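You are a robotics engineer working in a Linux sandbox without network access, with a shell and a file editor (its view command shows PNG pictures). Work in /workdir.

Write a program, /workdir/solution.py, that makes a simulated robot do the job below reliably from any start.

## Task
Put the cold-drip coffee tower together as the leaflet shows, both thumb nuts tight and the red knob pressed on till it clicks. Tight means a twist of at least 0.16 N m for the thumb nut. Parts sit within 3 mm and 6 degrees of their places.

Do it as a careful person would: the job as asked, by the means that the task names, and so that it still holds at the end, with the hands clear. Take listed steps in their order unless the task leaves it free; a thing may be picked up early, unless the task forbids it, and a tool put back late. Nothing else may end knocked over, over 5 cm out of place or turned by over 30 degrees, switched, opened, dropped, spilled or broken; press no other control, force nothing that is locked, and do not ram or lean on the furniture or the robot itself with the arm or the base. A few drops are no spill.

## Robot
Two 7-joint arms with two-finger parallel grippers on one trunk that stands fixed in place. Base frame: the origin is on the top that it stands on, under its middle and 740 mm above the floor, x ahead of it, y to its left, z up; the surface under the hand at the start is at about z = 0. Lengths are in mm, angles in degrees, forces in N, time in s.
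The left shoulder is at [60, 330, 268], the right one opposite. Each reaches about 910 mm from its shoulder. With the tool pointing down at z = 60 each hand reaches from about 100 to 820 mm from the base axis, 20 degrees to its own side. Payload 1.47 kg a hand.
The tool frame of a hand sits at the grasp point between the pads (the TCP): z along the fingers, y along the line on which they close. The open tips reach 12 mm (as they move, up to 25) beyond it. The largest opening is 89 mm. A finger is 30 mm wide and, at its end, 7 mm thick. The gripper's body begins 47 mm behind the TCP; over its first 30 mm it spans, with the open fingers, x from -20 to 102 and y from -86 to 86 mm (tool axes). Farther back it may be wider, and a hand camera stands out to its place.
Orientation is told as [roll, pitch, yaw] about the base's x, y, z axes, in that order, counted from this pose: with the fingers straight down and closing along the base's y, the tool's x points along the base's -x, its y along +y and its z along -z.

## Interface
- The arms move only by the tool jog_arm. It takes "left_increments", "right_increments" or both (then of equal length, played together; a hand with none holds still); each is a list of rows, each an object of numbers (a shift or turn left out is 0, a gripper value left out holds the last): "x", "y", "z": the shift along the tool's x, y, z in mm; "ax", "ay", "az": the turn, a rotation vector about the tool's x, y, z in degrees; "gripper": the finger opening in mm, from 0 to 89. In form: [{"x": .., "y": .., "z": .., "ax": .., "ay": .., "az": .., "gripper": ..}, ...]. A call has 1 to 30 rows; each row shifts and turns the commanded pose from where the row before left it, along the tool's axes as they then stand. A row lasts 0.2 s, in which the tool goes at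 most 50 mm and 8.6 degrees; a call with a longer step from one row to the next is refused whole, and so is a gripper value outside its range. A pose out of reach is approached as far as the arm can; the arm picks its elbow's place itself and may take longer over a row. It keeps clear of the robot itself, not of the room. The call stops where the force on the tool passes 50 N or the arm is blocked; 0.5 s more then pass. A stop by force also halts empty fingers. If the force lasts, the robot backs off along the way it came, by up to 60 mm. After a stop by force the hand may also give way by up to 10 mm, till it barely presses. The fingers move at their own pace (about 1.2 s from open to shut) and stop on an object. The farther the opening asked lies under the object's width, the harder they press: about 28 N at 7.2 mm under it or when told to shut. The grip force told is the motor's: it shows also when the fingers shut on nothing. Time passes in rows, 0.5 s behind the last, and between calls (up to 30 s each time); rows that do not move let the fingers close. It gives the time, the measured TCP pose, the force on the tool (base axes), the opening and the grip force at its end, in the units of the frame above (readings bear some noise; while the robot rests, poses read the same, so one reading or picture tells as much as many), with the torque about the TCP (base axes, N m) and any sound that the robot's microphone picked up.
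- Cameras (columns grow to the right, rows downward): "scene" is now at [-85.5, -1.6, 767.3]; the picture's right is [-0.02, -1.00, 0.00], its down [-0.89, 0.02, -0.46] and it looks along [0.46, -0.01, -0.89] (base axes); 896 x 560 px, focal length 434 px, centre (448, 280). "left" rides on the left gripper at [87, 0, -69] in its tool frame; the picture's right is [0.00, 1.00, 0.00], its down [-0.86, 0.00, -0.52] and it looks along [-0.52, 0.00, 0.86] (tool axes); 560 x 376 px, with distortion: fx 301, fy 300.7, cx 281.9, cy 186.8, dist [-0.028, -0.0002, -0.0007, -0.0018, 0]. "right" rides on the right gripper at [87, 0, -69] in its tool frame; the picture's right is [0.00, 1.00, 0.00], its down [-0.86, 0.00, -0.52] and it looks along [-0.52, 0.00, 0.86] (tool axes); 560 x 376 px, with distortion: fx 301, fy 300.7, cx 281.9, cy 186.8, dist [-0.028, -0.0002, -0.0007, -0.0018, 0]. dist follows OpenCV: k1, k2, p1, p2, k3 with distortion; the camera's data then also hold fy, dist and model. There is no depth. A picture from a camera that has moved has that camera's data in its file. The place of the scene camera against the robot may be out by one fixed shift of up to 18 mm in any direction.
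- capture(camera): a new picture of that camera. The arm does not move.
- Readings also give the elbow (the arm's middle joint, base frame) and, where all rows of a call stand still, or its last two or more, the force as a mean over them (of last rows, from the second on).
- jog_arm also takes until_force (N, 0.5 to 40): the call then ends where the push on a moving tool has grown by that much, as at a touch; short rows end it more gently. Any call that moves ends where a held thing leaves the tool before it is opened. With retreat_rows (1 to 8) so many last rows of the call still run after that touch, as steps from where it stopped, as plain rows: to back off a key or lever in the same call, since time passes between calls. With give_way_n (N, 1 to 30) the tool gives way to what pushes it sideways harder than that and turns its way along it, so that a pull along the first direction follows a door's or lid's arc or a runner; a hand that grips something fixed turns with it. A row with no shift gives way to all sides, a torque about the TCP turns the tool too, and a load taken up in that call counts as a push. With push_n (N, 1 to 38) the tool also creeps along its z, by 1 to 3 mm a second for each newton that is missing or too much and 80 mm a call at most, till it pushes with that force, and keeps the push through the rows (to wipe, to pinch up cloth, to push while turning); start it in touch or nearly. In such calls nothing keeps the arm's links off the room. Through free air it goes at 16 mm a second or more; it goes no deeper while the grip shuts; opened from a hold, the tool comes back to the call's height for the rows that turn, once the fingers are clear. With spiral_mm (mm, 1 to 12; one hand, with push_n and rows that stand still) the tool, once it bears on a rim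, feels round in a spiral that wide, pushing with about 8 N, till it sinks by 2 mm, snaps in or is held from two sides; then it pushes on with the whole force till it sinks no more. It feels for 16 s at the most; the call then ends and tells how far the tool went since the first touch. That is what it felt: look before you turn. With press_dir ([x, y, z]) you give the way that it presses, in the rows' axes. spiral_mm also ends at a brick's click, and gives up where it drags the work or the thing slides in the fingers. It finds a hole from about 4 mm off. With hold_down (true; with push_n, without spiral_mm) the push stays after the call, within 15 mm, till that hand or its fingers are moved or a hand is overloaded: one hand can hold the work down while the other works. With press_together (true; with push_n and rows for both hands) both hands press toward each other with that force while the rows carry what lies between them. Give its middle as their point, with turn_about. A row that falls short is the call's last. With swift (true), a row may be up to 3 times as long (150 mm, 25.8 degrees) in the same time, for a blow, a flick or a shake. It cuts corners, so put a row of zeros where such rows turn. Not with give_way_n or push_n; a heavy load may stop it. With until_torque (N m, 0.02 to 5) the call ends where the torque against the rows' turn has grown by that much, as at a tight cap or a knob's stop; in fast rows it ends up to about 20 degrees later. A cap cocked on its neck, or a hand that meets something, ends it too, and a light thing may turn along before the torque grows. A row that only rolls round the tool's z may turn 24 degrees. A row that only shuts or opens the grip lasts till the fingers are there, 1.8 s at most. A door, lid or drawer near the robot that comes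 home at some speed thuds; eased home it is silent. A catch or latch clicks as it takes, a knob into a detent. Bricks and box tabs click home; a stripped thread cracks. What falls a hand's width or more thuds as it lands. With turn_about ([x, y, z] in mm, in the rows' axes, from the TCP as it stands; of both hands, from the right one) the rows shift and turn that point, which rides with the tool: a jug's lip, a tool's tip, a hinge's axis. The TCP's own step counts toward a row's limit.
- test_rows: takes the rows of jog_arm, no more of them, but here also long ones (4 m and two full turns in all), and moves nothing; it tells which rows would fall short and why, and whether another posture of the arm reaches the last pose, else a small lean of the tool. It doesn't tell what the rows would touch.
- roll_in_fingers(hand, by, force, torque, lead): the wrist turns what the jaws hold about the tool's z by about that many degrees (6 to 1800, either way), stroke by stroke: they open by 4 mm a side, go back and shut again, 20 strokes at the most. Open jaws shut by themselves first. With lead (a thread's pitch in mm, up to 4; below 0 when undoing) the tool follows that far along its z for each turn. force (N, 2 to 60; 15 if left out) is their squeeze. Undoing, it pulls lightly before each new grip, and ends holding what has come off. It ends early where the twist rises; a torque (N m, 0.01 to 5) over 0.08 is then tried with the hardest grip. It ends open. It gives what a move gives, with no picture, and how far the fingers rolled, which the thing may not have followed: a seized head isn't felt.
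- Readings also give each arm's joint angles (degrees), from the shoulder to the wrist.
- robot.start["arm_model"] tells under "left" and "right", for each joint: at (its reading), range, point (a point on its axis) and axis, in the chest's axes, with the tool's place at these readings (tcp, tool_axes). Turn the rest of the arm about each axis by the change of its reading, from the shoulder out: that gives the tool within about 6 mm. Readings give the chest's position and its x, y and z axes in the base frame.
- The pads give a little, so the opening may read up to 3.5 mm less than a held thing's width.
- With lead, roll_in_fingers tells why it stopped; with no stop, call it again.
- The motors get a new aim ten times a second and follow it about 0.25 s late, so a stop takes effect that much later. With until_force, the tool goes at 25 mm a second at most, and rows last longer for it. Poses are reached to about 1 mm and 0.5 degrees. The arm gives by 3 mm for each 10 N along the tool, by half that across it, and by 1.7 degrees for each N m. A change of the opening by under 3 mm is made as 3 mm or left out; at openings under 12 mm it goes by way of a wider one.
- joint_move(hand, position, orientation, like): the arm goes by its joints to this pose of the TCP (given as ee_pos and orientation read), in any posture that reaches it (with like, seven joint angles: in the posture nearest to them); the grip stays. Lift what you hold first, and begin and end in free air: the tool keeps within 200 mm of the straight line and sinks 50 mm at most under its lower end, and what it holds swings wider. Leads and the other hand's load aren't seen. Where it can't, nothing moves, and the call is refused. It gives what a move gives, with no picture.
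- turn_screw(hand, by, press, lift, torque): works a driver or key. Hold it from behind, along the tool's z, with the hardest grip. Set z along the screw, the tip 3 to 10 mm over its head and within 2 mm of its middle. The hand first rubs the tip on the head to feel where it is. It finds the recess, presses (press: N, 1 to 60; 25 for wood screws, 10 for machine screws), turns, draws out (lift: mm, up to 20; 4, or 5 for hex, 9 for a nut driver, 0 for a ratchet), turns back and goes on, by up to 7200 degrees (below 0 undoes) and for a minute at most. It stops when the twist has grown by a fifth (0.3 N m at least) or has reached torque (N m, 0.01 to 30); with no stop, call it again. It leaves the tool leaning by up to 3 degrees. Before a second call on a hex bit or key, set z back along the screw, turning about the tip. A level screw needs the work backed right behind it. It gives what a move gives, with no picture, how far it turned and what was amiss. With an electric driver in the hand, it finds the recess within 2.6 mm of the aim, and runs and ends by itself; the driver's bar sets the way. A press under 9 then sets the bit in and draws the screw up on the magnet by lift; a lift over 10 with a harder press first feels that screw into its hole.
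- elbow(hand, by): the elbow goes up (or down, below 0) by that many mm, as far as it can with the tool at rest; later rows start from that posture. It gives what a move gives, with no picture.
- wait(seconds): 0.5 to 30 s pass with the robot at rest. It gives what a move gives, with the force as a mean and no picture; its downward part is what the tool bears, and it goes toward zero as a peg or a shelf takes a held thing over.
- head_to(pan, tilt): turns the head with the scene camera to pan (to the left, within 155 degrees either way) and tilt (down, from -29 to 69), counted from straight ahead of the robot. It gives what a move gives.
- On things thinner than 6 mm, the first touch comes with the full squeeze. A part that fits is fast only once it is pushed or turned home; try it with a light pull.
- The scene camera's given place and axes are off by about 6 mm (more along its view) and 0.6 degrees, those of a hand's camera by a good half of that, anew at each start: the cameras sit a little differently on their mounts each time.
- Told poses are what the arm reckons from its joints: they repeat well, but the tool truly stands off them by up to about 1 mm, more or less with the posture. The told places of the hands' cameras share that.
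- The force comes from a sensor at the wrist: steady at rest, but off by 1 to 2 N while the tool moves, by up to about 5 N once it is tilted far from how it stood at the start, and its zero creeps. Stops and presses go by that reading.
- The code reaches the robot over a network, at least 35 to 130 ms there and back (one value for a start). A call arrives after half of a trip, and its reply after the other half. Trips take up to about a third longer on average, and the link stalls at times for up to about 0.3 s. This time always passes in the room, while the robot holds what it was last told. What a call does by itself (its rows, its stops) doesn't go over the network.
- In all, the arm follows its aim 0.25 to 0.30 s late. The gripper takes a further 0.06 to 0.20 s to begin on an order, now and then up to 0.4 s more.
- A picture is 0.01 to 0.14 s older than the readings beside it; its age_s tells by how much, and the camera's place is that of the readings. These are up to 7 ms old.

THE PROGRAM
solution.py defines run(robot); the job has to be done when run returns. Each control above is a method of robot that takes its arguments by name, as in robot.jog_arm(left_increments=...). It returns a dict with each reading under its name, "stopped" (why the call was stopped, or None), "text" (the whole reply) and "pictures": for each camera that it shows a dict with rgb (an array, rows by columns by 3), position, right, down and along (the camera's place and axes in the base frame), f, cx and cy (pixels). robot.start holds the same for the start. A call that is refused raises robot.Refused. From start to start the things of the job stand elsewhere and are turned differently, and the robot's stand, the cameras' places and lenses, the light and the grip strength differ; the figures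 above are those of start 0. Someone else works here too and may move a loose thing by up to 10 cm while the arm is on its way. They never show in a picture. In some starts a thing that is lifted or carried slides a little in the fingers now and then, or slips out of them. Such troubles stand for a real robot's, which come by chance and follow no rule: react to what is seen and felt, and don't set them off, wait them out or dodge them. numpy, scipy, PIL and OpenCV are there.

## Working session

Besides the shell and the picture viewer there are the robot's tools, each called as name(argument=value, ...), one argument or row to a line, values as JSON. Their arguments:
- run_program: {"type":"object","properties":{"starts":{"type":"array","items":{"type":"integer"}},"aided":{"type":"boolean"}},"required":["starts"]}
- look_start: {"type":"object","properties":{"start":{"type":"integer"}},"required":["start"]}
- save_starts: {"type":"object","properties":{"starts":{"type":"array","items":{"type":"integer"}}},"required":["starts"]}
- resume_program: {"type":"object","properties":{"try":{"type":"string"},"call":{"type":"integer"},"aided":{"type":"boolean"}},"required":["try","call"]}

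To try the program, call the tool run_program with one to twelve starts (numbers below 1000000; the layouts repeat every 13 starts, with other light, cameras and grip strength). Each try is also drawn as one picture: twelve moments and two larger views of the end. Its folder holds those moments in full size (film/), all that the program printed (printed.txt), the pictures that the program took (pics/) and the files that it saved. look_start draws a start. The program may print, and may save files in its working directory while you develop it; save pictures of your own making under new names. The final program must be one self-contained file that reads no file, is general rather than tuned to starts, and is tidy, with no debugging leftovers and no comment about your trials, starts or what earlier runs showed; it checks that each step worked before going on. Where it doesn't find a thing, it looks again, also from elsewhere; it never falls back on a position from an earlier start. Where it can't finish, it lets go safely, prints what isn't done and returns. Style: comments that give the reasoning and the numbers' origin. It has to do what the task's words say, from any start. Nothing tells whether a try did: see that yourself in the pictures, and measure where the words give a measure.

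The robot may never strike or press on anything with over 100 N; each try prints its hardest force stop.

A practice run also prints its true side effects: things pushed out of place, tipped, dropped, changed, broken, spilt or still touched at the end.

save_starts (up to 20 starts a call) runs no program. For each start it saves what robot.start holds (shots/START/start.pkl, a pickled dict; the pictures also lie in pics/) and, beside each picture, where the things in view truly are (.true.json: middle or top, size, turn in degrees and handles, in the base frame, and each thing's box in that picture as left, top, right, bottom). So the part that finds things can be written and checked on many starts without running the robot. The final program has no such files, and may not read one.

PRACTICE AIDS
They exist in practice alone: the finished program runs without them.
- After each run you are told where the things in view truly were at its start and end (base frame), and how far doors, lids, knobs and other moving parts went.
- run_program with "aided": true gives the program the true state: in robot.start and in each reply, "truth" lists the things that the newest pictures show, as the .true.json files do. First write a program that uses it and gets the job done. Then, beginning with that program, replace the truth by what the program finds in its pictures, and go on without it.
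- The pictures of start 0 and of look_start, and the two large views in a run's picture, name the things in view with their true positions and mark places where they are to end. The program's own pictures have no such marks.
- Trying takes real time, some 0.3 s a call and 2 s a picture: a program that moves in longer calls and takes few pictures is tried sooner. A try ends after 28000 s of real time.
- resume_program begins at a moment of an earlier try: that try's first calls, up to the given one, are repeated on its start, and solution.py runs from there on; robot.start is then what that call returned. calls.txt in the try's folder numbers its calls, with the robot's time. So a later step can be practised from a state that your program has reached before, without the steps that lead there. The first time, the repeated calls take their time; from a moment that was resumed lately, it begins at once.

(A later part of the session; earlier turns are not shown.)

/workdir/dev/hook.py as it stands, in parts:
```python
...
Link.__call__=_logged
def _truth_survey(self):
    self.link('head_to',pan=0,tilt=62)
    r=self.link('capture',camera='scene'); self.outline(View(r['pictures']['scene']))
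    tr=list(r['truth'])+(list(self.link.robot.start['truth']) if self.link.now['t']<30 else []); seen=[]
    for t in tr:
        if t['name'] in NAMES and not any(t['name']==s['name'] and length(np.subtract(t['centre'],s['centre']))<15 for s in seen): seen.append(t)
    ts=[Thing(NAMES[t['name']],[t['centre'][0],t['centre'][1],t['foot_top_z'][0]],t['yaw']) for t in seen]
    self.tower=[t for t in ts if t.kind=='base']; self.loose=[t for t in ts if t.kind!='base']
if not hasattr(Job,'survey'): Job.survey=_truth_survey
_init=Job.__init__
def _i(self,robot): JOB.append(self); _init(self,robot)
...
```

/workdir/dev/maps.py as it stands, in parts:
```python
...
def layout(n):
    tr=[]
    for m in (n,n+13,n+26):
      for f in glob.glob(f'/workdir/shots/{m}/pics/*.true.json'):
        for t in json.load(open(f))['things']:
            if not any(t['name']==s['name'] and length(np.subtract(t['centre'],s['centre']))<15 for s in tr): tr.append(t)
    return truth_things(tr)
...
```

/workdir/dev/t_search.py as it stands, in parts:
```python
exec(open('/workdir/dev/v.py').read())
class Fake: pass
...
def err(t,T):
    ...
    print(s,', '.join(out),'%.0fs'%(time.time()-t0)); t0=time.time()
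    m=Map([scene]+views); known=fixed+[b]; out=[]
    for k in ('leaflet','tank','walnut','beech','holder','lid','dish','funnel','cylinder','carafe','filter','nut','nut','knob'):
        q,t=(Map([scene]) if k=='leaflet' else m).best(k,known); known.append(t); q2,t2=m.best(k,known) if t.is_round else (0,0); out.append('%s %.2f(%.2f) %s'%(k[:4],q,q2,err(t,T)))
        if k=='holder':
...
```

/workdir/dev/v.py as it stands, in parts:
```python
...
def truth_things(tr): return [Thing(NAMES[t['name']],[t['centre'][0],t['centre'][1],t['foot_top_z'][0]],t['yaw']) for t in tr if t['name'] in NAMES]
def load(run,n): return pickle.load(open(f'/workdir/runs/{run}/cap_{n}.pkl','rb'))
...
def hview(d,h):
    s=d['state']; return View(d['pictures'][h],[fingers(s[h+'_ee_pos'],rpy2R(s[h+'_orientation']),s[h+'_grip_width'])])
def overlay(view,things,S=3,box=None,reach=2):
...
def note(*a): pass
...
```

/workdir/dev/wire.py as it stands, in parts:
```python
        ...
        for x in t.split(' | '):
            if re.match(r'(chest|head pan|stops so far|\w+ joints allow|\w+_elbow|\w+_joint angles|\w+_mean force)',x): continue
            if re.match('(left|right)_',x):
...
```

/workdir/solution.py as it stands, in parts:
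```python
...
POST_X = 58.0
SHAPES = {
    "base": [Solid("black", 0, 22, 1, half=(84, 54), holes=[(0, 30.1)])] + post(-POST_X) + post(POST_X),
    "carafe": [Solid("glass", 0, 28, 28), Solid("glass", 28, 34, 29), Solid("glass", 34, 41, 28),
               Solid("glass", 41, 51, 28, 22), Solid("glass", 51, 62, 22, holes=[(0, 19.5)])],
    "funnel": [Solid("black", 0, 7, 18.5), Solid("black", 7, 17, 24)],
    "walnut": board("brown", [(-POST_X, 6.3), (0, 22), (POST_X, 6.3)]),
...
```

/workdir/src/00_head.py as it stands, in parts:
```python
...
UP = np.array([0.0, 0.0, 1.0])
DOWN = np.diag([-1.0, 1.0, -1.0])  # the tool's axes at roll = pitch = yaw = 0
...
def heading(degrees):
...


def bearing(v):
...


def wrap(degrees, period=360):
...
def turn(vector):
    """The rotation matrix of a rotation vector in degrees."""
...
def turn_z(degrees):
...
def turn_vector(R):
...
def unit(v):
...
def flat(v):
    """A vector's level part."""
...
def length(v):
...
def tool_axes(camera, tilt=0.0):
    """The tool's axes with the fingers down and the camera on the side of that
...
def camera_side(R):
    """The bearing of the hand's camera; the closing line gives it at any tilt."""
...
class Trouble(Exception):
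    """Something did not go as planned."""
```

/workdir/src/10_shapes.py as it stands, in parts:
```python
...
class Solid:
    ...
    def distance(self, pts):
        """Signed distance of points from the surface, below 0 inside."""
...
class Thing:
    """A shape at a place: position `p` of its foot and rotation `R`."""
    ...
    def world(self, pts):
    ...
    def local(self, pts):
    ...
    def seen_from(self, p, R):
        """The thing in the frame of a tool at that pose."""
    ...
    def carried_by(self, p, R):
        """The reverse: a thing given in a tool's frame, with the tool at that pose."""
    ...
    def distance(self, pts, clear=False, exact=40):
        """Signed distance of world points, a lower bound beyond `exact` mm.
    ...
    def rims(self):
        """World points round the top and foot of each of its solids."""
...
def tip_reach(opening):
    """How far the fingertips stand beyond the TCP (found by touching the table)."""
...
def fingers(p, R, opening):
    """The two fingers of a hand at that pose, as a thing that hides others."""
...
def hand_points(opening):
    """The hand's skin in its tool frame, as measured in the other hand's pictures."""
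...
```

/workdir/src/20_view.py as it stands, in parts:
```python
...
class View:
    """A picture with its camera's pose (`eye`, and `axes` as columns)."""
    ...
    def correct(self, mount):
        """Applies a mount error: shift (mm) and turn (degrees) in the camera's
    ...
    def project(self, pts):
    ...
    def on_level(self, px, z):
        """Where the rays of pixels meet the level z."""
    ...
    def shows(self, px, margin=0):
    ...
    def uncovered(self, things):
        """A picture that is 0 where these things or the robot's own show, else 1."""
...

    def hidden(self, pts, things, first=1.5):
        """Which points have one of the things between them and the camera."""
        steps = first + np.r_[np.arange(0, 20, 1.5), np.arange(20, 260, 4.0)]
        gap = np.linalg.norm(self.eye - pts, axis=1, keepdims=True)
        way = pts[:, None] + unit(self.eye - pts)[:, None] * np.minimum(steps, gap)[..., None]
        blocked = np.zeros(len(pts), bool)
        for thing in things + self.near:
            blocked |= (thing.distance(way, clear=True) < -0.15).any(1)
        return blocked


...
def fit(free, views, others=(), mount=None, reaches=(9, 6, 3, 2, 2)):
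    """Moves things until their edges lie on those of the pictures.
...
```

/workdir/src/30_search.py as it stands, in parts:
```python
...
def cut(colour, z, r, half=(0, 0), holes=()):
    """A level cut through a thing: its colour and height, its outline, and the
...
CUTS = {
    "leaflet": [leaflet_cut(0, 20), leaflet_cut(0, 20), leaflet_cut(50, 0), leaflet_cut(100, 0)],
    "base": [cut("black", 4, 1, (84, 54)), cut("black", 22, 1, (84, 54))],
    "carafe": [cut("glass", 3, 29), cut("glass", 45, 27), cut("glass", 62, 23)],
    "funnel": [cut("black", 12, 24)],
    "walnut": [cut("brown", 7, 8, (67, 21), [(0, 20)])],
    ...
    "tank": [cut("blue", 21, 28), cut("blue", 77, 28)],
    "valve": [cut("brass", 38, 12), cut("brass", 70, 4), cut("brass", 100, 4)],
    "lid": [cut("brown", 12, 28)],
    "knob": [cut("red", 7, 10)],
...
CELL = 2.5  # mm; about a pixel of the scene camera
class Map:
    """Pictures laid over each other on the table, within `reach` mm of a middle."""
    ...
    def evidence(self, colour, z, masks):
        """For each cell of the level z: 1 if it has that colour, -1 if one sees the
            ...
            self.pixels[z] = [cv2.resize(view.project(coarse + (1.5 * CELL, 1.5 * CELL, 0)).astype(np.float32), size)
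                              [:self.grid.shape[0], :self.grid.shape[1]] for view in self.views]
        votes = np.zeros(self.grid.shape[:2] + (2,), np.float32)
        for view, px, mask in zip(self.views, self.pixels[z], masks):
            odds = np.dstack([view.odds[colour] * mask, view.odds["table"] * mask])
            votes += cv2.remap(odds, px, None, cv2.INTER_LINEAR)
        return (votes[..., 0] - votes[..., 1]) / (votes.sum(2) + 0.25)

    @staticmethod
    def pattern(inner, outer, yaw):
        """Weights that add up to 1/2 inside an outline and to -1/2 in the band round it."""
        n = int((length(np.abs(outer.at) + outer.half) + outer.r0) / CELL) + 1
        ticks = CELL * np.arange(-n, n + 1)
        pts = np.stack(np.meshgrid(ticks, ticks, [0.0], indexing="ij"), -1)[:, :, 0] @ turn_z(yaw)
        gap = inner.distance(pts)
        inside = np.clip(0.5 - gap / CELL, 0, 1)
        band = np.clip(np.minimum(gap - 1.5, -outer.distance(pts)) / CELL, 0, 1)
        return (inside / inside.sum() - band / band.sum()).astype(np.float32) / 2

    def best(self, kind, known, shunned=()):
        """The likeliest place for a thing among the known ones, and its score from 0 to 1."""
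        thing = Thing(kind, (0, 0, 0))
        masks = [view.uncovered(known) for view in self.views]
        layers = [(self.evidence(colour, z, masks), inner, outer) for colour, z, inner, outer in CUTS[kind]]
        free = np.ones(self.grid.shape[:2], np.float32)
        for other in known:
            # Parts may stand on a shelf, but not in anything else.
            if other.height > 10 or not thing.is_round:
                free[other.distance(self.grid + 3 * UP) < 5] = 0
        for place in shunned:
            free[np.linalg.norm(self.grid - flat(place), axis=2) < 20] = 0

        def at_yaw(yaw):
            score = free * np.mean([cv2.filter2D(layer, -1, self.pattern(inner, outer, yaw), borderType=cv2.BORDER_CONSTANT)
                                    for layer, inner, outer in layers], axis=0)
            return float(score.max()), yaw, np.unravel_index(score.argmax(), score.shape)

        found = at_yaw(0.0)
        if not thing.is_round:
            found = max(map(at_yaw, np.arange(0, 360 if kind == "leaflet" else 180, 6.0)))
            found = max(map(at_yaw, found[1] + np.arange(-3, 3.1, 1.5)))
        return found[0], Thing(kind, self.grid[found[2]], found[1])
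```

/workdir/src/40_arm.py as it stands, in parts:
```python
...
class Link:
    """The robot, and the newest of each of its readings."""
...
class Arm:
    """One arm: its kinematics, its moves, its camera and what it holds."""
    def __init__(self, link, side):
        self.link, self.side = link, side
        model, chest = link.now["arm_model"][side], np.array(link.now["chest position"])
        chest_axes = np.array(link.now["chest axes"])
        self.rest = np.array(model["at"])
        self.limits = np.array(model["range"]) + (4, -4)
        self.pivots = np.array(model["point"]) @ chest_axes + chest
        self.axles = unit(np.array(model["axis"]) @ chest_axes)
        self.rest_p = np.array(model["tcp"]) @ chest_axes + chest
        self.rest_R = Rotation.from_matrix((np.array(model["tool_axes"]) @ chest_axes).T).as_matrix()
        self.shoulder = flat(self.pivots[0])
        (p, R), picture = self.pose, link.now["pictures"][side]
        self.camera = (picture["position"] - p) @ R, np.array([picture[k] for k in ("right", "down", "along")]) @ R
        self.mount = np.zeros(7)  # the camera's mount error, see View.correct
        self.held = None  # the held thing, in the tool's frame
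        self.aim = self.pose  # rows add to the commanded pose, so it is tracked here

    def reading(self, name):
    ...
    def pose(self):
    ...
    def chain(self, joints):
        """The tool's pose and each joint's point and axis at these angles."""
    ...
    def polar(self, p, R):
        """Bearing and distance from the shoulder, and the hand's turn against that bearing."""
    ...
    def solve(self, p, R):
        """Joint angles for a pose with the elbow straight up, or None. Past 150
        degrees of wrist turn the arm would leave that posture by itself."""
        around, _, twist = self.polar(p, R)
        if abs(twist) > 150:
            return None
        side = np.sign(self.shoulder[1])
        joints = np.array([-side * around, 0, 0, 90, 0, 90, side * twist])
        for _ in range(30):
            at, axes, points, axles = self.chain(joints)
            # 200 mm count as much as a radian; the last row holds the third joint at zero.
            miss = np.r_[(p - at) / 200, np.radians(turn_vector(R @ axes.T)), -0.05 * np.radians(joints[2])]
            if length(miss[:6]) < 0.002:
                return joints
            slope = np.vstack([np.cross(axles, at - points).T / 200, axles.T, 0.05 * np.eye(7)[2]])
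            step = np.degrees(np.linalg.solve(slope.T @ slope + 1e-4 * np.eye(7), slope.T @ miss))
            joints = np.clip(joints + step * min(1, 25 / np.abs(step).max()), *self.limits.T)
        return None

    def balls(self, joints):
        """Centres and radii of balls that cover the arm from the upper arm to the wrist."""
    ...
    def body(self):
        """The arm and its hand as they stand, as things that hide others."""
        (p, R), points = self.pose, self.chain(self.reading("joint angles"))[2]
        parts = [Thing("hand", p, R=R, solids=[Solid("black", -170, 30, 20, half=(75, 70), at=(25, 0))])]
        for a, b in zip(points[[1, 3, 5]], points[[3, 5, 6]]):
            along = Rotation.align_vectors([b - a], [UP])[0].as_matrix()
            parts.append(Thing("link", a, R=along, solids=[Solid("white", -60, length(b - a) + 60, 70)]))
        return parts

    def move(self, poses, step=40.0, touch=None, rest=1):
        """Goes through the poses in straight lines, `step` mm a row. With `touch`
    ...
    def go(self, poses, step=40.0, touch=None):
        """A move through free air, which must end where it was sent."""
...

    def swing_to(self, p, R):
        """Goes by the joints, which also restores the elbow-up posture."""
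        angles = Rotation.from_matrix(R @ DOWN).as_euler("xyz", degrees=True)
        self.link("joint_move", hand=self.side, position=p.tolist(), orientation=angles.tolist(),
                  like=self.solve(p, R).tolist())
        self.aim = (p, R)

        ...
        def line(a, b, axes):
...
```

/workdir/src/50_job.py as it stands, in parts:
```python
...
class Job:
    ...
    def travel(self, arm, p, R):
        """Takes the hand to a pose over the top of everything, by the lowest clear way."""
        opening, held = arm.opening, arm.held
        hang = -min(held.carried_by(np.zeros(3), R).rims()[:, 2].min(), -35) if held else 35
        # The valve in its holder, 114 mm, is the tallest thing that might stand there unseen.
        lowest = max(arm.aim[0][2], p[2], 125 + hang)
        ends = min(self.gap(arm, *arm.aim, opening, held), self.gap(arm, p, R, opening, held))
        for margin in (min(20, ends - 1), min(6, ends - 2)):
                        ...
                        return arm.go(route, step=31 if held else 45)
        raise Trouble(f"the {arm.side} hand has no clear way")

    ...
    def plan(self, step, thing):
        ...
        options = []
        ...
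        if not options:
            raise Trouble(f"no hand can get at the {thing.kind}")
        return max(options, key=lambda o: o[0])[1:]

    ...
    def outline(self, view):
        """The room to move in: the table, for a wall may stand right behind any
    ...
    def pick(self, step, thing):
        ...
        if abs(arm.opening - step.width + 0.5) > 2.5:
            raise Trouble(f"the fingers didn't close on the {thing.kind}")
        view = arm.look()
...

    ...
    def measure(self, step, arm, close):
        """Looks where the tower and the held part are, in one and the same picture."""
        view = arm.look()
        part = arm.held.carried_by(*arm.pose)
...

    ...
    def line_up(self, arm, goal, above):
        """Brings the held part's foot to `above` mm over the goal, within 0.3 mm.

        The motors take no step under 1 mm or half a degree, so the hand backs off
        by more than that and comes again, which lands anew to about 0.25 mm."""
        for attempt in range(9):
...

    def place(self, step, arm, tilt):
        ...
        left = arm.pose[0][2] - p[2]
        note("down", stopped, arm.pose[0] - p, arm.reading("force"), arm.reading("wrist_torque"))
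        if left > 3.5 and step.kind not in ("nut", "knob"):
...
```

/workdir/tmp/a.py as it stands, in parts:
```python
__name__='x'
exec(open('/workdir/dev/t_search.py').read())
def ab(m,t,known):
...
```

```bash
cd /workdir && python3 - <<'E'
s=open('src/30_search.py').read()
a=s.index('    @staticmethod\n    def pattern'); 
s=s[:a]+'''    @staticmethod
    def patterns(inner, outer, yaw):
        """Weights for the mean inside an outline and for that in the band round it."""
        n = int((length(np.abs(outer.at) + outer.half) + outer.r0) / CELL) + 1
        ticks = CELL * np.arange(-n, n + 1)
        pts = np.stack(np.meshgrid(ticks, ticks, [0.0], indexing="ij"), -1)[:, :, 0] @ turn_z(yaw)
        gap = inner.distance(pts)
        inside = np.clip(0.5 - gap / CELL, 0, 1)
        band = np.clip(np.minimum(gap - 1.5, -outer.distance(pts)) / CELL, 0, 1)
        return np.float32(inside / inside.sum()), np.float32(band / band.sum())

    def best(self, kind, known):
        """The likeliest place for a thing among the known ones, and its score from
        0 to 1: its colour must show inside its outline, and the table round it."""
        thing = Thing(kind, (0, 0, 0))
        masks = [view.uncovered(known) for view in self.views]
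        layers = [(self.evidence(colour, z, masks), inner, outer) for colour, z, inner, outer in CUTS[kind]]
        free = np.ones(self.grid.shape[:2], np.float32)
        for other in known:
            # Parts may stand on a shelf, but not in anything else.
            if other.height > 10 or not thing.is_round:
                free[other.distance(self.grid + 3 * UP) < 5] = 0

        def at_yaw(yaw):
            inside, band = np.mean([[cv2.filter2D(layer, -1, weights, borderType=cv2.BORDER_CONSTANT)
                                     for weights in self.patterns(inner, outer, yaw)]
                                    for layer, inner, outer in layers], axis=0)
            # The 0.2 lets a thing count whose band is hidden, or that is nearly clear.
            score = free * np.sqrt(np.maximum(inside + 0.2, 0) * np.maximum(0.2 - band, 0)) - 0.2
            return float(score.max()), yaw, np.unravel_index(score.argmax(), score.shape)

        found = at_yaw(0.0)
        if not thing.is_round:
            found = max(map(at_yaw, np.arange(0, 360 if kind == "leaflet" else 180, 10.0)))
            found = max(map(at_yaw, found[1] + np.arange(-4, 4.1, 2)))
        return found[0], Thing(kind, self.grid[found[2]], found[1])
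'''
open('src/30_search.py','w').write(s)
s=open('dev/t_search.py').read()
s=s.replace("""    m=Map([scene]+views); known=fixed+[b]; out=[]
    for k in ('leaflet','tank','walnut','beech','holder','lid','dish','funnel','cylinder','carafe','filter','nut','nut','knob'):
        q,t=(Map([scene]) if k=='leaflet' else m).best(k,known); known.append(t); q2,t2=m.best(k,known) if t.is_round else (0,0); out.append('%s %.2f(%.2f) %s'%(k[:4],q,q2,err(t,T)))""",
"""    m=Map([scene]+(views if os.environ.get('ALL') else [V['left'][0],V['right'][0]])); known=fixed+[b]; out=[]
    for k in ('leaflet','tank','walnut','beech','holder','lid','dish','funnel','cylinder','carafe','filter','knob','nut','nut'):
        q,t=m.best(k,known); known.append(t); q2,t2=m.best(k,known); out.append('%s %.2f(%.2f) %s'%(k[:4],q,q2,err(t,T)))""")
open('dev/t_search.py','w').write(s)
E
(ALL=1 python3 dev/t_search.py 13 16 17 18 > tmp/o1 2>&1 & python3 dev/t_search.py 13 16 17 18 20 23 > tmp/o2 2>&1; wait); cat tmp/o1 tmp/o2
```

```text
13 leaflet 0.67 19/0, base 0.49 11/1, scenecal 0.87 [-2.91  2.58 -1.28 -0.66 -0.37 -0.33 -0.06] 10s
    leaf 0.76(0.35) 2/0, tank 0.51(0.08) 1, waln 0.91(0.60) 2/-1, beec 0.90(0.46) 2/0, hold 0.52(0.15) 1/1, valve 0.34(0.12) 8, lid 0.93(0.35) 2, dish 0.90(0.45) 1, funn 0.90(0.27) 2, cyli 0.89(0.09) 0, cara 0.39(0.10) 2, filt 0.91(0.32) 3, knob 0.92(0.40) 3, nut 0.84(0.74) 2, nut 0.74(0.21) 3 31s
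16 leaflet 0.52 26/1, base 0.38 17/1, scenecal 0.89 [-2.26 -0.13 -1.55  0.06 -0.56 -0.1  -0.07] 10s
    leaf 0.75(0.32) 4/-1, tank 0.56(0.07) 0, waln 0.94(0.58) 1/-1, beec 0.90(0.46) 1/-1, hold 0.57(0.16) 2/1, valve 0.33(0.04) 6, lid 0.87(0.48) 2, dish 0.90(0.41) 1, funn 0.78(0.44) 0, cyli 0.75(0.13) 3, cara 0.51(0.12) 1, filt 0.89(0.39) 3, knob 0.85(0.46) 3, nut 0.89(0.84) 1, nut 0.84(0.21) 1 30s
17 leaflet 0.68 18/0, base 0.40 17/2, scenecal 0.83 [ 2.31  0.63  1.77 -0.1   0.83  0.2   0.08] 10s
    leaf 0.79(0.40) 0/0, tank 0.28(0.12) 5, waln 0.94(0.49) 0/0, beec 0.77(0.47) 1/-1, hold 0.56(0.30) 3/0, valve 0.31(0.02) 10, lid 0.91(0.39) 1, dish 0.77(0.46) 2, funn 0.91(0.35) 3, cyli 0.88(0.09) 1, cara 0.44(0.07) 2, filt 0.92(0.38) 2, knob 0.94(0.41) 1, nut 0.91(0.83) 0, nut 0.83(0.20) 1 30s
18 leaflet 0.72 7/0, base 0.46 13/0, scenecal 0.87 [-1.67 -0.43 -0.92  0.13 -0.29  0.11 -0.04] 10s
    leaf 0.77(0.32) 7/0, tank 0.61(0.08) 2, waln 0.94(0.61) 2/0, beec 0.93(0.48) 3/0, hold 0.62(0.21) 2/0, valve 0.30(0.08) 5, lid 0.90(0.43) 2, dish 0.89(0.46) 1, funn 0.91(0.39) 2, cyli 0.63(0.09) 1, cara 0.31(0.12) 3, filt 0.90(0.32) 0, knob 0.86(0.44) 2, nut 0.90(0.90) 1, nut 0.90(0.19) 2 30s
13 leaflet 0.67 19/0, base 0.49 11/1, scenecal 0.87 [-2.91  2.58 -1.28 -0.66 -0.37 -0.33 -0.06] 10s
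    leaf 0.69(0.35) 4/0, tank 0.49(0.09) 1, waln 0.73(0.34) 2/-1, beec 0.80(0.37) 2/0, hold 0.41(0.16) 1/-1, valve 0.28(0.14) 9, lid 0.87(0.29) 2, dish 0.76(0.29) 1, funn 0.83(0.32) 2, cyli 0.69(0.10) 0, cara 0.47(0.10) 2, filt 0.85(0.27) 1, knob 0.79(0.29) 1, nut 0.78(0.61) 2, nut 0.61(0.18) 2 19s
16 leaflet 0.52 26/1, base 0.38 17/1, scenecal 0.89 [-2.26 -0.13 -1.55  0.06 -0.56 -0.1  -0.07] 10s
    leaf 0.56(0.32) 6/1, tank 0.41(0.10) 2, waln 0.86(0.30) 1/-1, beec 0.60(0.30) 1/-1, hold 0.29(0.13) 0/-1, valve 0.38(0.10) 8, lid 0.61(0.40) 3, dish 0.82(0.41) 1, funn 0.57(0.37) 0, cyli 0.63(0.11) 3, cara 0.51(0.09) 2, filt 0.81(0.41) 3, knob 0.54(0.32) 3, nut 0.82(0.45) 2, nut 0.45(0.21) 1 19s
17 leaflet 0.68 18/0, base 0.40 17/2, scenecal 0.83 [ 2.31  0.63  1.77 -0.1   0.83  0.2   0.08] 10s
    leaf 0.69(0.37) 4/0, tank 0.19(0.23) 20, waln 0.82(0.41) 0/0, beec 0.65(0.49) 1/-1, hold 0.58(0.27) 0/0, valve 0.09(0.05) 100, lid 0.82(0.38) 1, dish 0.75(0.29) 2, funn 0.71(0.33) 0, cyli 0.66(0.12) 1, cara 0.44(0.12) 2, filt 0.75(0.32) 2, knob 0.76(0.29) 1, nut 0.80(0.57) 0, nut 0.57(0.25) 3 19s
18 leaflet 0.72 7/0, base 0.46 13/0, scenecal 0.87 [-1.67 -0.43 -0.92  0.13 -0.29  0.11 -0.04] 10s
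    leaf 0.71(0.32) 1/0, tank 0.60(0.08) 2, waln 0.59(0.40) 2/0, beec 0.85(0.43) 3/0, hold 0.50(0.18) 2/0, valve 0.15(0.11) 20, lid 0.82(0.32) 2, dish 0.80(0.24) 3, funn 0.81(0.32) 3, cyli 0.34(0.10) 2, cara 0.25(0.11) 5, filt 0.80(0.30) 3, knob 0.81(0.31) 2, nut 0.79(0.65) 1, nut 0.65(0.22) 2 19s
20 leaflet 0.67 36/1, base 0.43 23/0, scenecal 0.89 [-1.1   5.83  0.33 -1.29  0.09 -0.4   0.01] 10s
    leaf 0.71(0.39) 4/-1, tank 0.55(0.08) 1, waln 0.84(0.40) 1/0, beec 0.83(0.45) 3/-2, hold 0.55(0.26) 1/1, valve 0.12(0.05) 88, lid 0.62(0.36) 4, dish 0.65(0.22) 0, funn 0.76(0.28) 1, cyli 0.67(0.10) 2, cara 0.46(0.13) 2, filt 0.74(0.27) 2, knob 0.70(0.30) 1, nut 0.84(0.75) 1, nut 0.75(0.24) 0 18s
23 leaflet 0.69 22/1, base 0.48 17/0, scenecal 0.87 [ 3.09  1.37 -1.53 -0.73  0.72 -0.03 -0.07] 10s
    leaf 0.71(0.34) 4/1, tank 0.31(0.08) 5, waln 0.82(0.35) 0/0, beec 0.71(0.38) 2/0, hold 0.49(0.18) 4/0, valve 0.28(0.14) 8, lid 0.85(0.35) 2, dish 0.68(0.30) 2, funn 0.83(0.30) 0, cyli 0.42(0.09) 1, cara 0.41(0.10) 2, filt 0.78(0.30) 3, knob 0.78(0.21) 2, nut 0.69(0.64) 3, nut 0.64(0.21) 2 19s
```

```bash
cd /workdir && python3 - <<'E'
s=open('src/30_search.py').read()
s=s.replace('''            # The 0.2 lets a thing count whose band is hidden, or that is nearly clear.
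            score = free * np.sqrt(np.maximum(inside + 0.2, 0) * np.maximum(0.2 - band, 0)) - 0.2
''','''            score = free * np.sqrt(np.maximum(inside, 0) * np.maximum(-band, 0))
''')
s=s.replace('''    "valve": [cut("brass", 38, 12), cut("brass", 70, 4), cut("brass", 100, 4)],\n''','')
open('src/30_search.py','w').write(s)

s=open('src/20_view.py').read()
s=s.replace('''    def hidden(self, pts, things''','''    def share(self, colour, thing, others):
        """How much of a thing's outline has that colour; 0 if too little of it is in sight."""
        own = (1 - self.uncovered([thing])) * self.uncovered(others)
        return float((self.odds[colour] * own).sum() / max(own.sum(), 60))

    def hidden(self, pts, things''')
open('src/20_view.py','w').write(s)

s=open('src/40_arm.py').read()
a=s.index('    def swing_to(self, p, R):')
s=s[:a]+'''    def swing(self, joints):
        """Goes by the joints, all evenly, so the elbow stays up; rows would let it
        sag sideways. Legs of 50 degrees keep the tool near the straight line."""
        start = self.reading("joint angles")
        legs = int(np.abs(joints - start)[:4].max() / 50) + 1
        for like in np.linspace(start, joints, legs + 1)[1:]:
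            p, R = self.chain(like)[:2]
            angles = Rotation.from_matrix(R @ DOWN).as_euler("xyz", degrees=True)
            reply = self.link("joint_move", hand=self.side, position=p.tolist(), orientation=angles.tolist(), like=like.tolist())
            self.aim = self.pose if reply["stopped"] else (p, R)
            if reply["stopped"]:
                raise Trouble(f"the {self.side} hand was stopped: {reply['stopped']}")

    def roll(self, by, sink=0.0, step=24.0, torque=None):
        """Turns the tool about its z, going `sink` mm along it. With `torque` it stops
        at that many N m. Tells whether it was stopped."""
        n = int(np.ceil(abs(by) / step))
        rows = [{"az": by / n, "z": sink / n}] * n
        reply = self.link("jog_arm", **{f"{self.side}_increments": rows}, **({"until_torque": torque} if torque else {}))
        p, R = self.aim
        self.aim = self.pose if reply["stopped"] else (p + sink * R[:, 2], R @ turn_z(by))
        return bool(reply["stopped"])

    def grip(self, opening):
        self.link("jog_arm", **{f"{self.side}_increments": [{"gripper": float(np.clip(opening, 0, 89))}]})

    def skin(self, opening=None):
        """Points on the hand and on what it holds, in the tool's frame."""
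        own = hand_points(round(self.opening if opening is None else opening))
        return np.vstack([own, self.held.rims()]) if self.held else own

    def look(self, near):
        """A picture from the hand's camera, once the arm has come to rest."""
        self.link("wait", seconds=0.5)
        picture, (p, R) = self.link("capture", camera=self.side)["pictures"][self.side], self.pose
        # The camera's told place wanders by 1 mm against the tool's; a held part must not.
        right, down, along = self.camera[1] @ R.T
        picture = dict(picture, position=p + R @ self.camera[0], right=right, down=down, along=along)
        view = View(picture, [fingers(p, R, self.opening)] + near)
        view.correct(self.mount)
        return view
'''
s=s.replace("if length(miss[:6]) < 0.002:","if length(miss[:6]) < 0.0005:")
open('src/40_arm.py','w').write(s)
E
rm src/50_job.py.bak 2>/dev/null; mv src/50_job.py tmp/50_job_old.py
cat > src/50_cell.py <<'E'


# ---------------------------------------------------------------- getting about

class Cell:
    """What is known of the table, and clear ways for the hands over it."""

    def __init__(self, robot):
        self.link = Link(robot)
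        self.arms = [Arm(self.link, side) for side in ("left", "right")]
        self.fixed = [Thing("mast", (0, 0, 0))] + [Thing("column", arm.shoulder) for arm in self.arms]
        self.loose = []  # all that stands about on the table
        self.tower = []  # the base and the parts on it
        self.table = self.room = None  # outlines, as rows of (normal, offset)

    @property
    def base(self):
        return self.tower[0]

    def things(self, *but):
        return [t for t in self.fixed + self.loose + self.tower if t not in but]

    def other(self, arm):
        return self.arms[1 - self.arms.index(arm)]

    def gap(self, arm, joints, skin, but=()):
        """The least distance of arm, hand and load from anything, up to 30 mm."""
        if joints is None:
            return -np.inf
        p, R = arm.chain(joints)[:2]
        skin = p + skin @ R.T
        centres, radii = arm.balls(joints)
        gap = 30.0 if skin[:, 2].min() > 1.5 else 0.0
        for thing in self.things(*but):
            if length(flat(thing.p - p)) < thing.radius + 260:
                gap = min(gap, thing.distance(skin).min())
            if thing.height + thing.p[2] > 100 and thing.kind != "column":
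                gap = min(gap, (thing.distance(centres, exact=100) - radii).min())
        # Between the arms, a ball of 105 mm stands for each hand.
        other = self.other(arm)
        theirs, sizes = other.balls(other.reading("joint angles"))
        theirs, sizes = np.vstack([theirs, other.pose[0] + 60 * UP]), np.r_[sizes, 105]
        mine, own = np.vstack([centres, p - 60 * R[:, 2]]), np.r_[radii, 105]
        gap = min(gap, (np.linalg.norm(mine[:, None] - theirs, axis=2) - own[:, None] - sizes).min())
        if self.room is not None:
            gap = min(gap, depth_in(self.room, skin[::7]).min(), (depth_in(self.room, centres) - radii).min())
        return float(gap)

    def way_gap(self, arm, poses, skin, but=(), least=-np.inf):
        """The least gap along a row of poses; it gives up once that is under `least`."""
        gap = np.inf
        for p, R in poses:
            gap = min(gap, self.gap(arm, arm.solve(p, R), skin, but))
            if gap < least or gap == -np.inf:
                break
        return gap

    def climb(self, arm, p, R, margin):
        """Clear poses from this one upward, drawn in or out where straight up isn't clear."""
        skin, poses = arm.skin(), [(p, R)]
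        margin = min(margin, self.way_gap(arm, poses, skin) - 1)
        out = unit(flat(p) - arm.shoulder)
        while p[2] < 520:
            steps = (p + 25 * UP + aside * out for aside in (0, -20, 20, -40))
            p = next((q for q in steps if self.way_gap(arm, [(q, R)], skin) > margin), None)
            if p is None:
                break
            poses.append((p, R))
        return poses

    def can_swing(self, arm, start, end, margin):
        """Whether the even turn of all joints from one posture to another is clear."""
        if start is None or end is None:
            return False
        skin = arm.skin()
        # So many degrees of each joint move the hand by about 25 mm.
        n = int((np.abs(end - start) / (2.5, 2.5, 4, 3.5, 8, 8, 12)).max()) + 2
        ends = min(self.gap(arm, joints, skin) for joints in (start, end))
        least = max(min(margin, ends - 2), 2)
        # Every fourth posture first: most ways that fail do so for a long stretch.
        way = np.linspace(start, end, n)
        return all(self.gap(arm, joints, skin) > least for k in (2, 0, 1, 3) for joints in way[k::4])

    def travel(self, arm, p, R):
        """Takes the hand to a pose: up, across by the joints and down, as low as is clear."""
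        # The valve in its holder, 114 mm, is the tallest part that might stand there unseen.
        lowest = 130 - min((arm.skin() @ axes.T)[:, 2].min() for axes in (R, arm.aim[1]))
        side = np.sign(arm.shoulder[1])
        for margin in (20, 7):
            up, down = self.climb(arm, *arm.aim, margin), self.climb(arm, p, R, margin)
            tops = [[k for k, (q, _) in enumerate(way) if q[2] >= min(lowest, way[-1][0][2])][::2] for way in (up, down)]
            for around, (i, j) in itertools.product((None, -35 * side), sorted(itertools.product(*tops), key=sum)):
                stops = [arm.solve(*up[i]), arm.solve(*down[j])]
                if around is not None:
                    # A detour by a point in front of the shoulder, where the elbow has most room.
                    front = arm.shoulder + 330 * heading(around) + max(up[i][0][2], down[j][0][2], 380) * UP
                    stops.insert(1, arm.solve(front, tool_axes(around)))
                if all(self.can_swing(arm, a, b, margin) for a, b in zip(stops, stops[1:])):
                    if i:
                        arm.go(up[1:i + 1])
                    for joints in stops[1:]:
                        arm.swing(joints)
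                    if j:
                        arm.go(down[j - 1::-1])
                    return
        raise Trouble(f"the {arm.side} hand has no clear way")

    def park(self, arm):
        """High up and as far round to its own side as there is room."""
        for around in np.sign(arm.shoulder[1]) * np.array([50, 25, 0]):
            p, R = arm.shoulder + 230 * heading(around) + 540 * UP, tool_axes(around)
            if self.way_gap(arm, [(p, R)], hand_points(89)) > 20:
                break
        if length(arm.pose[0] - p) > 10:
            self.travel(arm, p, R)


def depth_in(outline, pts):
    """How far points lie inside a convex outline."""
    return -(pts[..., :2] @ outline[:, :2].T + outline[:, 2]).max(-1)
E
cat > src/60_survey.py <<'E'


# ---------------------------------------------------------------- finding the parts

# Large and plain things come first: once found, they can't be taken for others.
SEARCH_ORDER = ("leaflet", "base", "tank", "walnut", "beech", "holder", "lid", "dish", "funnel",
                "cylinder", "carafe", "filter", "knob", "nut", "nut")
# Poses to look from, in rounds: x, y, z and the camera's side for the left hand,
# mirrored for the right. All lie over the leaflet, which is 265 mm high.
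LOOKOUTS = ((), ((190, 50, 330, 0), (520, 220, 420, 0)),
            ((330, 220, 430, 110), (330, 400, 430, -120), (620, 150, 380, -20), (120, 130, 380, -60)))
SOCKET = np.array([40.0, 0.0, 6.0])  # where the valve stands in its holder


def off_by(thing, mm, degrees, rise=0.4):
    """How far off an upright thing may be, for `fit`."""
    return thing, (mm, mm, rise, 0.2, 0.2, 0 if thing.is_round else degrees)


class Survey(Cell):
    """Finds the things on the table, and keeps an eye on them."""

    def __init__(self, robot):
        super().__init__(robot)
        self.scene_mount = np.zeros(7)

    def look(self, arm):
        return arm.look(self.other(arm).body())

    def overview(self):
        picture = self.link("capture", camera="scene")["pictures"]["scene"]
        view = View(picture, self.arms[0].body() + self.arms[1].body())
        view.correct(self.scene_mount)
        return view

    def look_from(self, arm, poses):
        """Pictures from those of the poses that the hand can get to."""
        views = []
        for p, R in poses:
            if self.way_gap(arm, [(p, R)], arm.skin()) > 10:
                try:
                    self.travel(arm, p, R)
                except Trouble:
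                    continue
                views.append(self.look(arm))
        self.park(arm)
        return views

    def outline_table(self, view):
        """The hands keep over the table, for a wall may stand right behind any edge,
        and over the strip in which the arms stand and their elbows swing."""
        green = cv2.morphologyEx((view.odds["table"] > 0.6).astype(np.uint8), cv2.MORPH_OPEN, np.ones((7, 7)))
        _, labels, stats, _ = cv2.connectedComponentsWithStats(green)
        pixels = np.argwhere(labels == 1 + stats[1:, cv2.CC_STAT_AREA].argmax())[::7, ::-1]
        top = view.on_level(pixels, 0)[:, :2]
        self.table = ConvexHull(top).equations
        self.room = ConvexHull(np.vstack([top, list(itertools.product((-400, 400), (-450, 450)))])).equations

    def refine(self, thing, views, reaches=(5, 3, 2, 2)):
        """Fits a standing thing to its edges in the nearest views; gives the share found."""
        middle = thing.p + thing.height / 2 * UP
        views = [v for v in views if v.shows(v.project(middle), 10) and not v.hidden(middle[None], self.things(thing))[0]]
        views = sorted(views, key=lambda v: length(v.eye - middle))[:4]
        return fit([off_by(thing, 5, 3)], views, self.things(thing), reaches=reaches)[0]

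    def search(self, kinds, views):
        """Takes stock anew of the things of these kinds; gives those not found."""
        chart, missing = Map(views), []
        self.loose = []
        for kind in kinds:
            score, thing = chart.best(kind, self.things())
            note("found", kind, score, thing.p, thing.yaw)
            # Clear things score 0.2 to 0.6, the others over 0.4; the robot's white flanges pass for a filter at 0.4.
            if score < (0.5 if kind == "filter" else 0.2):
                missing.append(kind)
            else:
                self.loose.append(thing)
        for thing in self.loose[:]:
            shelves = [t for t in self.loose if t.kind in ("walnut", "beech") and thing.is_round]
            thing.p[2] = 10 * any(t.distance(thing.p + 5 * UP[None])[0] < 0 for t in shelves)
            if thing.kind == "holder":
                self.add_valve(thing, views)
        return missing

    def add_valve(self, holder, views):
        """The holder looks alike from both ends, but for the valve in one of them."""
        if any(t.kind == "valve" for t in self.tower):
            return
        ends = [holder.moved(holder.p, holder.R @ turn_z(half)) for half in (0, 180)]
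        stems = [Thing("stem", end.world(SOCKET), solids=SHAPES["valve"][2:]) for end in ends]
        brass = [sum(view.share("brass", stem, self.things(holder)) for view in views) for stem in stems]
        note("valve", brass)
        holder.R = ends[int(np.argmax(brass))].R
        self.loose.append(Thing("valve", holder.world(SOCKET)))

    def take_stock(self, kinds, views=(), least_rounds=2):
        """Looks for things, from more and more places while one is missing."""
        views = list(views)
        for number, spots in enumerate(LOOKOUTS, 1):
            for arm, mirror in zip(self.arms, (1, -1)):
                poses = [(np.array([x, mirror * y, z], float), tool_axes(mirror * side)) for x, y, z, side in spots]
                views += self.look_from(arm, poses)
            if not spots:
                views += [self.overview()] + [self.look(arm) for arm in self.arms]
            if number >= least_rounds and not self.search(kinds, views):
                break
        return views

    def survey(self, views=()):
        """Finds all that is not yet in the tower."""
        kinds = list(SEARCH_ORDER)
        for part in self.tower:
            if part.kind in kinds:
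                kinds.remove(part.kind)
        views = self.take_stock(kinds, views)
        for thing in self.loose:
            if thing.kind != "leaflet":
                found = self.refine(thing, views)
                note("refined", thing.kind, found, thing.p, thing.yaw)

    def calibrate(self, arm):
        """Finds the hand camera's mount error from views of the tower's base, with the wrist turned all ways."""
        out = flat(self.base.p) - arm.shoulder
        over = arm.shoulder + unit(out) * np.clip(length(out), 260, 570)
        spots = ((0, 380, -120), (0, 270, -120), (0, 270, -40), (0, 270, 40), (0, 270, 120), (70, 290, 120))
        views = self.look_from(arm, [(over - back * unit(out) + z * UP, tool_axes(bearing(out) + twist))
                                     for back, z, twist in spots])
        self.tower[0] = Map(views, self.base.p[:2], 200).best("base", self.things(self.base))[1]
        found, = fit([off_by(self.base, 10, 3)], views, mount=arm.mount, reaches=(16, 12, 8, 5, 3, 2, 2))
        note("calibrated", arm.side, arm.mount, found, self.base.p, self.base.yaw)
        if found < 0.6:
            raise Trouble(f"the {arm.side} camera doesn't make out the tower's base")
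        return views

    def get_bearings(self):
        """Finds the base and the leaflet roughly, trues all cameras on the base, then finds the rest."""
        for arm in self.arms:
            arm.go([(flat(arm.pose[0]) + max(arm.pose[0][2], 400) * UP, arm.pose[1])])
        for arm in self.arms:
            arm.swing(arm.solve(arm.shoulder + (230, 0, 540), tool_axes(0)))
        self.link("head_to", pan=0, tilt=62)
        scene = self.overview()
        self.outline_table(scene)
        self.tower = []
        self.take_stock(("leaflet", "base"), least_rounds=1)
        self.tower = [t for t in self.loose if t.kind == "base"]
        if not self.tower:
            raise Trouble("the tower's base is nowhere to be seen")
        self.loose.remove(self.base)
        views = [view for arm in self.arms for view in self.calibrate(arm)]
        # The scene camera may be 25 mm out, more than the fit catches: start from the plain shift.
        self.scene_mount[:] = 0
        scene = self.overview()
        seen = Map([scene], self.base.p[:2], 200).best("base", self.things(self.base))[1]
        self.scene_mount[:3] = flat(self.base.p - seen.p) @ scene.told_axes
        scene.correct(self.scene_mount)
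        found, = fit([(self.base, np.zeros(6))], [scene], mount=self.scene_mount, reaches=(9, 7, 5, 3, 2, 2))
        note("scene", found, self.scene_mount)
        self.survey(views)

    def check_table(self, views):
        """Makes sure that the bare table doesn't show where a thing was known to stand."""
        for thing, view in itertools.product(self.loose + self.tower[:1], views):
            # Through the clear carafe the table shows by half.
            if thing.kind != "leaflet" and view.share("table", thing, self.things(thing)) > 0.8:
                raise Trouble(f"the {thing.kind} is no longer where it was")
E
cat > src/70_plan.py <<'E'


# ---------------------------------------------------------------- choosing grasps

# One step of the leaflet. The part is lined up on `onto`, `x` mm along it. Its
# foot ends `seat` mm over the table, and the close fit begins `entry` mm above
# that. It is gripped across `width`, with the fingertips `tips` mm over its foot.
Step = collections.namedtuple("Step", "kind onto seat entry width tips x", defaults=[0.0])
STEPS = [
    Step("carafe", "base", 16.0, 6.5, 45, 52.5),
    Step("funnel", "carafe", 71.0, 7.0, 48, 9.0),
    Step("walnut", "base", 118.0, 77.5, 58, 2.5),
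    Step("cylinder", "walnut", 98.0, 30.0, 42, 43.0),
    Step("filter", "cylinder", 102.0, 54.0, 6, 59.0),
    Step("dish", "filter", 150.5, 23.5, 46, 8.0),
    Step("beech", "base", 196.0, 21.0, 58, 2.5),
    Step("nut", "base", 211.5, 5.5, 24, 6.5, -POST_X),
    Step("nut", "base", 211.5, 5.5, 24, 6.5, POST_X),
    Step("tank", "beech", 186.0, 20.0, 56, 52.0),
    Step("valve", "tank", 179.0, 30.0, 8, 88.0),
    Step("lid", "valve", 257.0, 30.0, 56, 9.0),
    Step("knob", "valve", 283.0, 5.0, 20, 5.0),
]
STEP_OF = {step.kind: step for step in STEPS}
# A way to hold a part: the fingers lean by `tilt`, the hand is `shift` mm off the
# middle toward its camera, which is on the side of that bearing.
Grasp = collections.namedtuple("Grasp", "score arm tilt shift camera opening")


def grasp_pose(thing, grasp):
    """Where the tool must be to hold a thing; tilted, a corner of the fingers hangs lower."""
    step, R = STEP_OF[thing.kind], tool_axes(grasp.camera, grasp.tilt)
    tips = max(step.tips, 2.5 + 15.5 * abs(np.sin(np.radians(grasp.tilt))))
    return thing.p + grasp.shift * heading(grasp.camera) + tips * UP - tip_reach(step.width) * R[:, 2], R


def way_out(thing, grasp):
    """From a grasp straight up, out of any socket, then back along the fingers."""
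    p, R = grasp_pose(thing, grasp)
    lifted = p + (36 if thing.kind == "valve" else 8) * UP
    return [(p, R)] + [(lifted - back * R[:, 2], R) for back in (0, 25, 50, 75)]


class Planner(Survey):
    """Chooses the hand, the side to grip from, and where to set a part down."""

    def seat_of(self, step):
        """The part where it belongs, on the axis of what takes it."""
        onto = next(t for t in self.tower if t.kind == step.onto)
        return Thing(step.kind, flat(onto.world((step.x, 0, onto.height))) + (self.base.p[2] + step.seat) * UP, R=self.base.R)

    def over_tower(self, seat):
        """How far over its seat a part passes above the whole tower."""
        return max(t.p[2] + t.height for t in self.tower) + 18 - seat.p[2]

    def best_side(self, thing, arm, tilt, shift, in_tower=False, but=()):
        """The best side from which to hold a thing, on the table or in its seat."""
        step = STEP_OF[thing.kind]
        best = Grasp(-np.inf, arm, tilt, shift, 0, 0)
        sides = np.arange(0, 360, 5.0 if in_tower else 10.0) if thing.is_round else (thing.yaw, thing.yaw + 180)
        # What ends under the fingertips is always near them; it only must not be touched.
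        under = [t for t in self.tower[1:] if t.p[2] + t.height < thing.p[2] + step.tips + 10]
        options = []
        for camera, spare in itertools.product(sides, (12,) if in_tower else (20, 10, 5)):
            grasp = best._replace(camera=camera, opening=step.width + spare)
            _, distance, twist = arm.polar(*grasp_pose(thing, grasp))
            # In mm of room: a wound wrist, a stretched arm and tight fingers cost a little.
            options.append((abs(twist) / 90 + abs(distance - 420) / 200 + (20 - spare) / 4, grasp))
        for cost, grasp in sorted(options, key=lambda option: option[0]):
            # Past 10 mm more room is no gain, and under 1.5 mm is too little.
            least = max(best.score + cost, 1.5)
            if least >= 10:
                break
            skin, (p, R) = hand_points(grasp.opening), grasp_pose(thing, grasp)
            way = [(p + rise * UP, R) for rise in np.linspace(0, self.over_tower(thing), 9)] if in_tower else way_out(thing, grasp)
            gap = min(self.way_gap(arm, way, skin, [thing, *but, *under], least), 10)
            if gap > least and self.way_gap(arm, way[:1], skin, but) > 0.5:
                best = grasp._replace(score=gap - cost)
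        return best

    def plan(self, thing, seat=None, but=()):
        """The best grasp of a thing, and whether it can go from there straight into
        its seat; None if no hand can get at it."""
        options = []
        for tilt in (0, 15, -15, 30, -30, 42, -42):
            for arm, shift in itertools.product(self.arms, (0,) if thing.is_round else (0, 20, -20, 40, -40)):
                cost = abs(tilt) / 8 + abs(shift) / 10
                pick = self.best_side(thing, arm, tilt, shift, but=but)
                if np.isfinite(pick.score) and seat:
                    place = self.best_side(seat, arm, tilt, shift, in_tower=True)
                    options.append((min(pick.score, place.score + 6) - cost, pick, True))
                # Setting a part down on the way is worth as much as 6 mm of room; the valve can't stand.
                if thing.kind != "valve":
                    options.append((pick.score - cost - 6, pick, False))
            options = [option for option in options if np.isfinite(option[0])]
            if options and tilt <= 0 and max(option[0] for option in options) > 4 - abs(tilt) / 4:
                break
        return max(options, key=lambda option: option[0])[1:] if options else None

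    def in_the_way(self, thing):
        """A part that stands on a shelf or over its edge."""
        for other in self.loose:
            if other.kind in STEP_OF and other.is_round and other.kind != "valve" and not thing.is_round:
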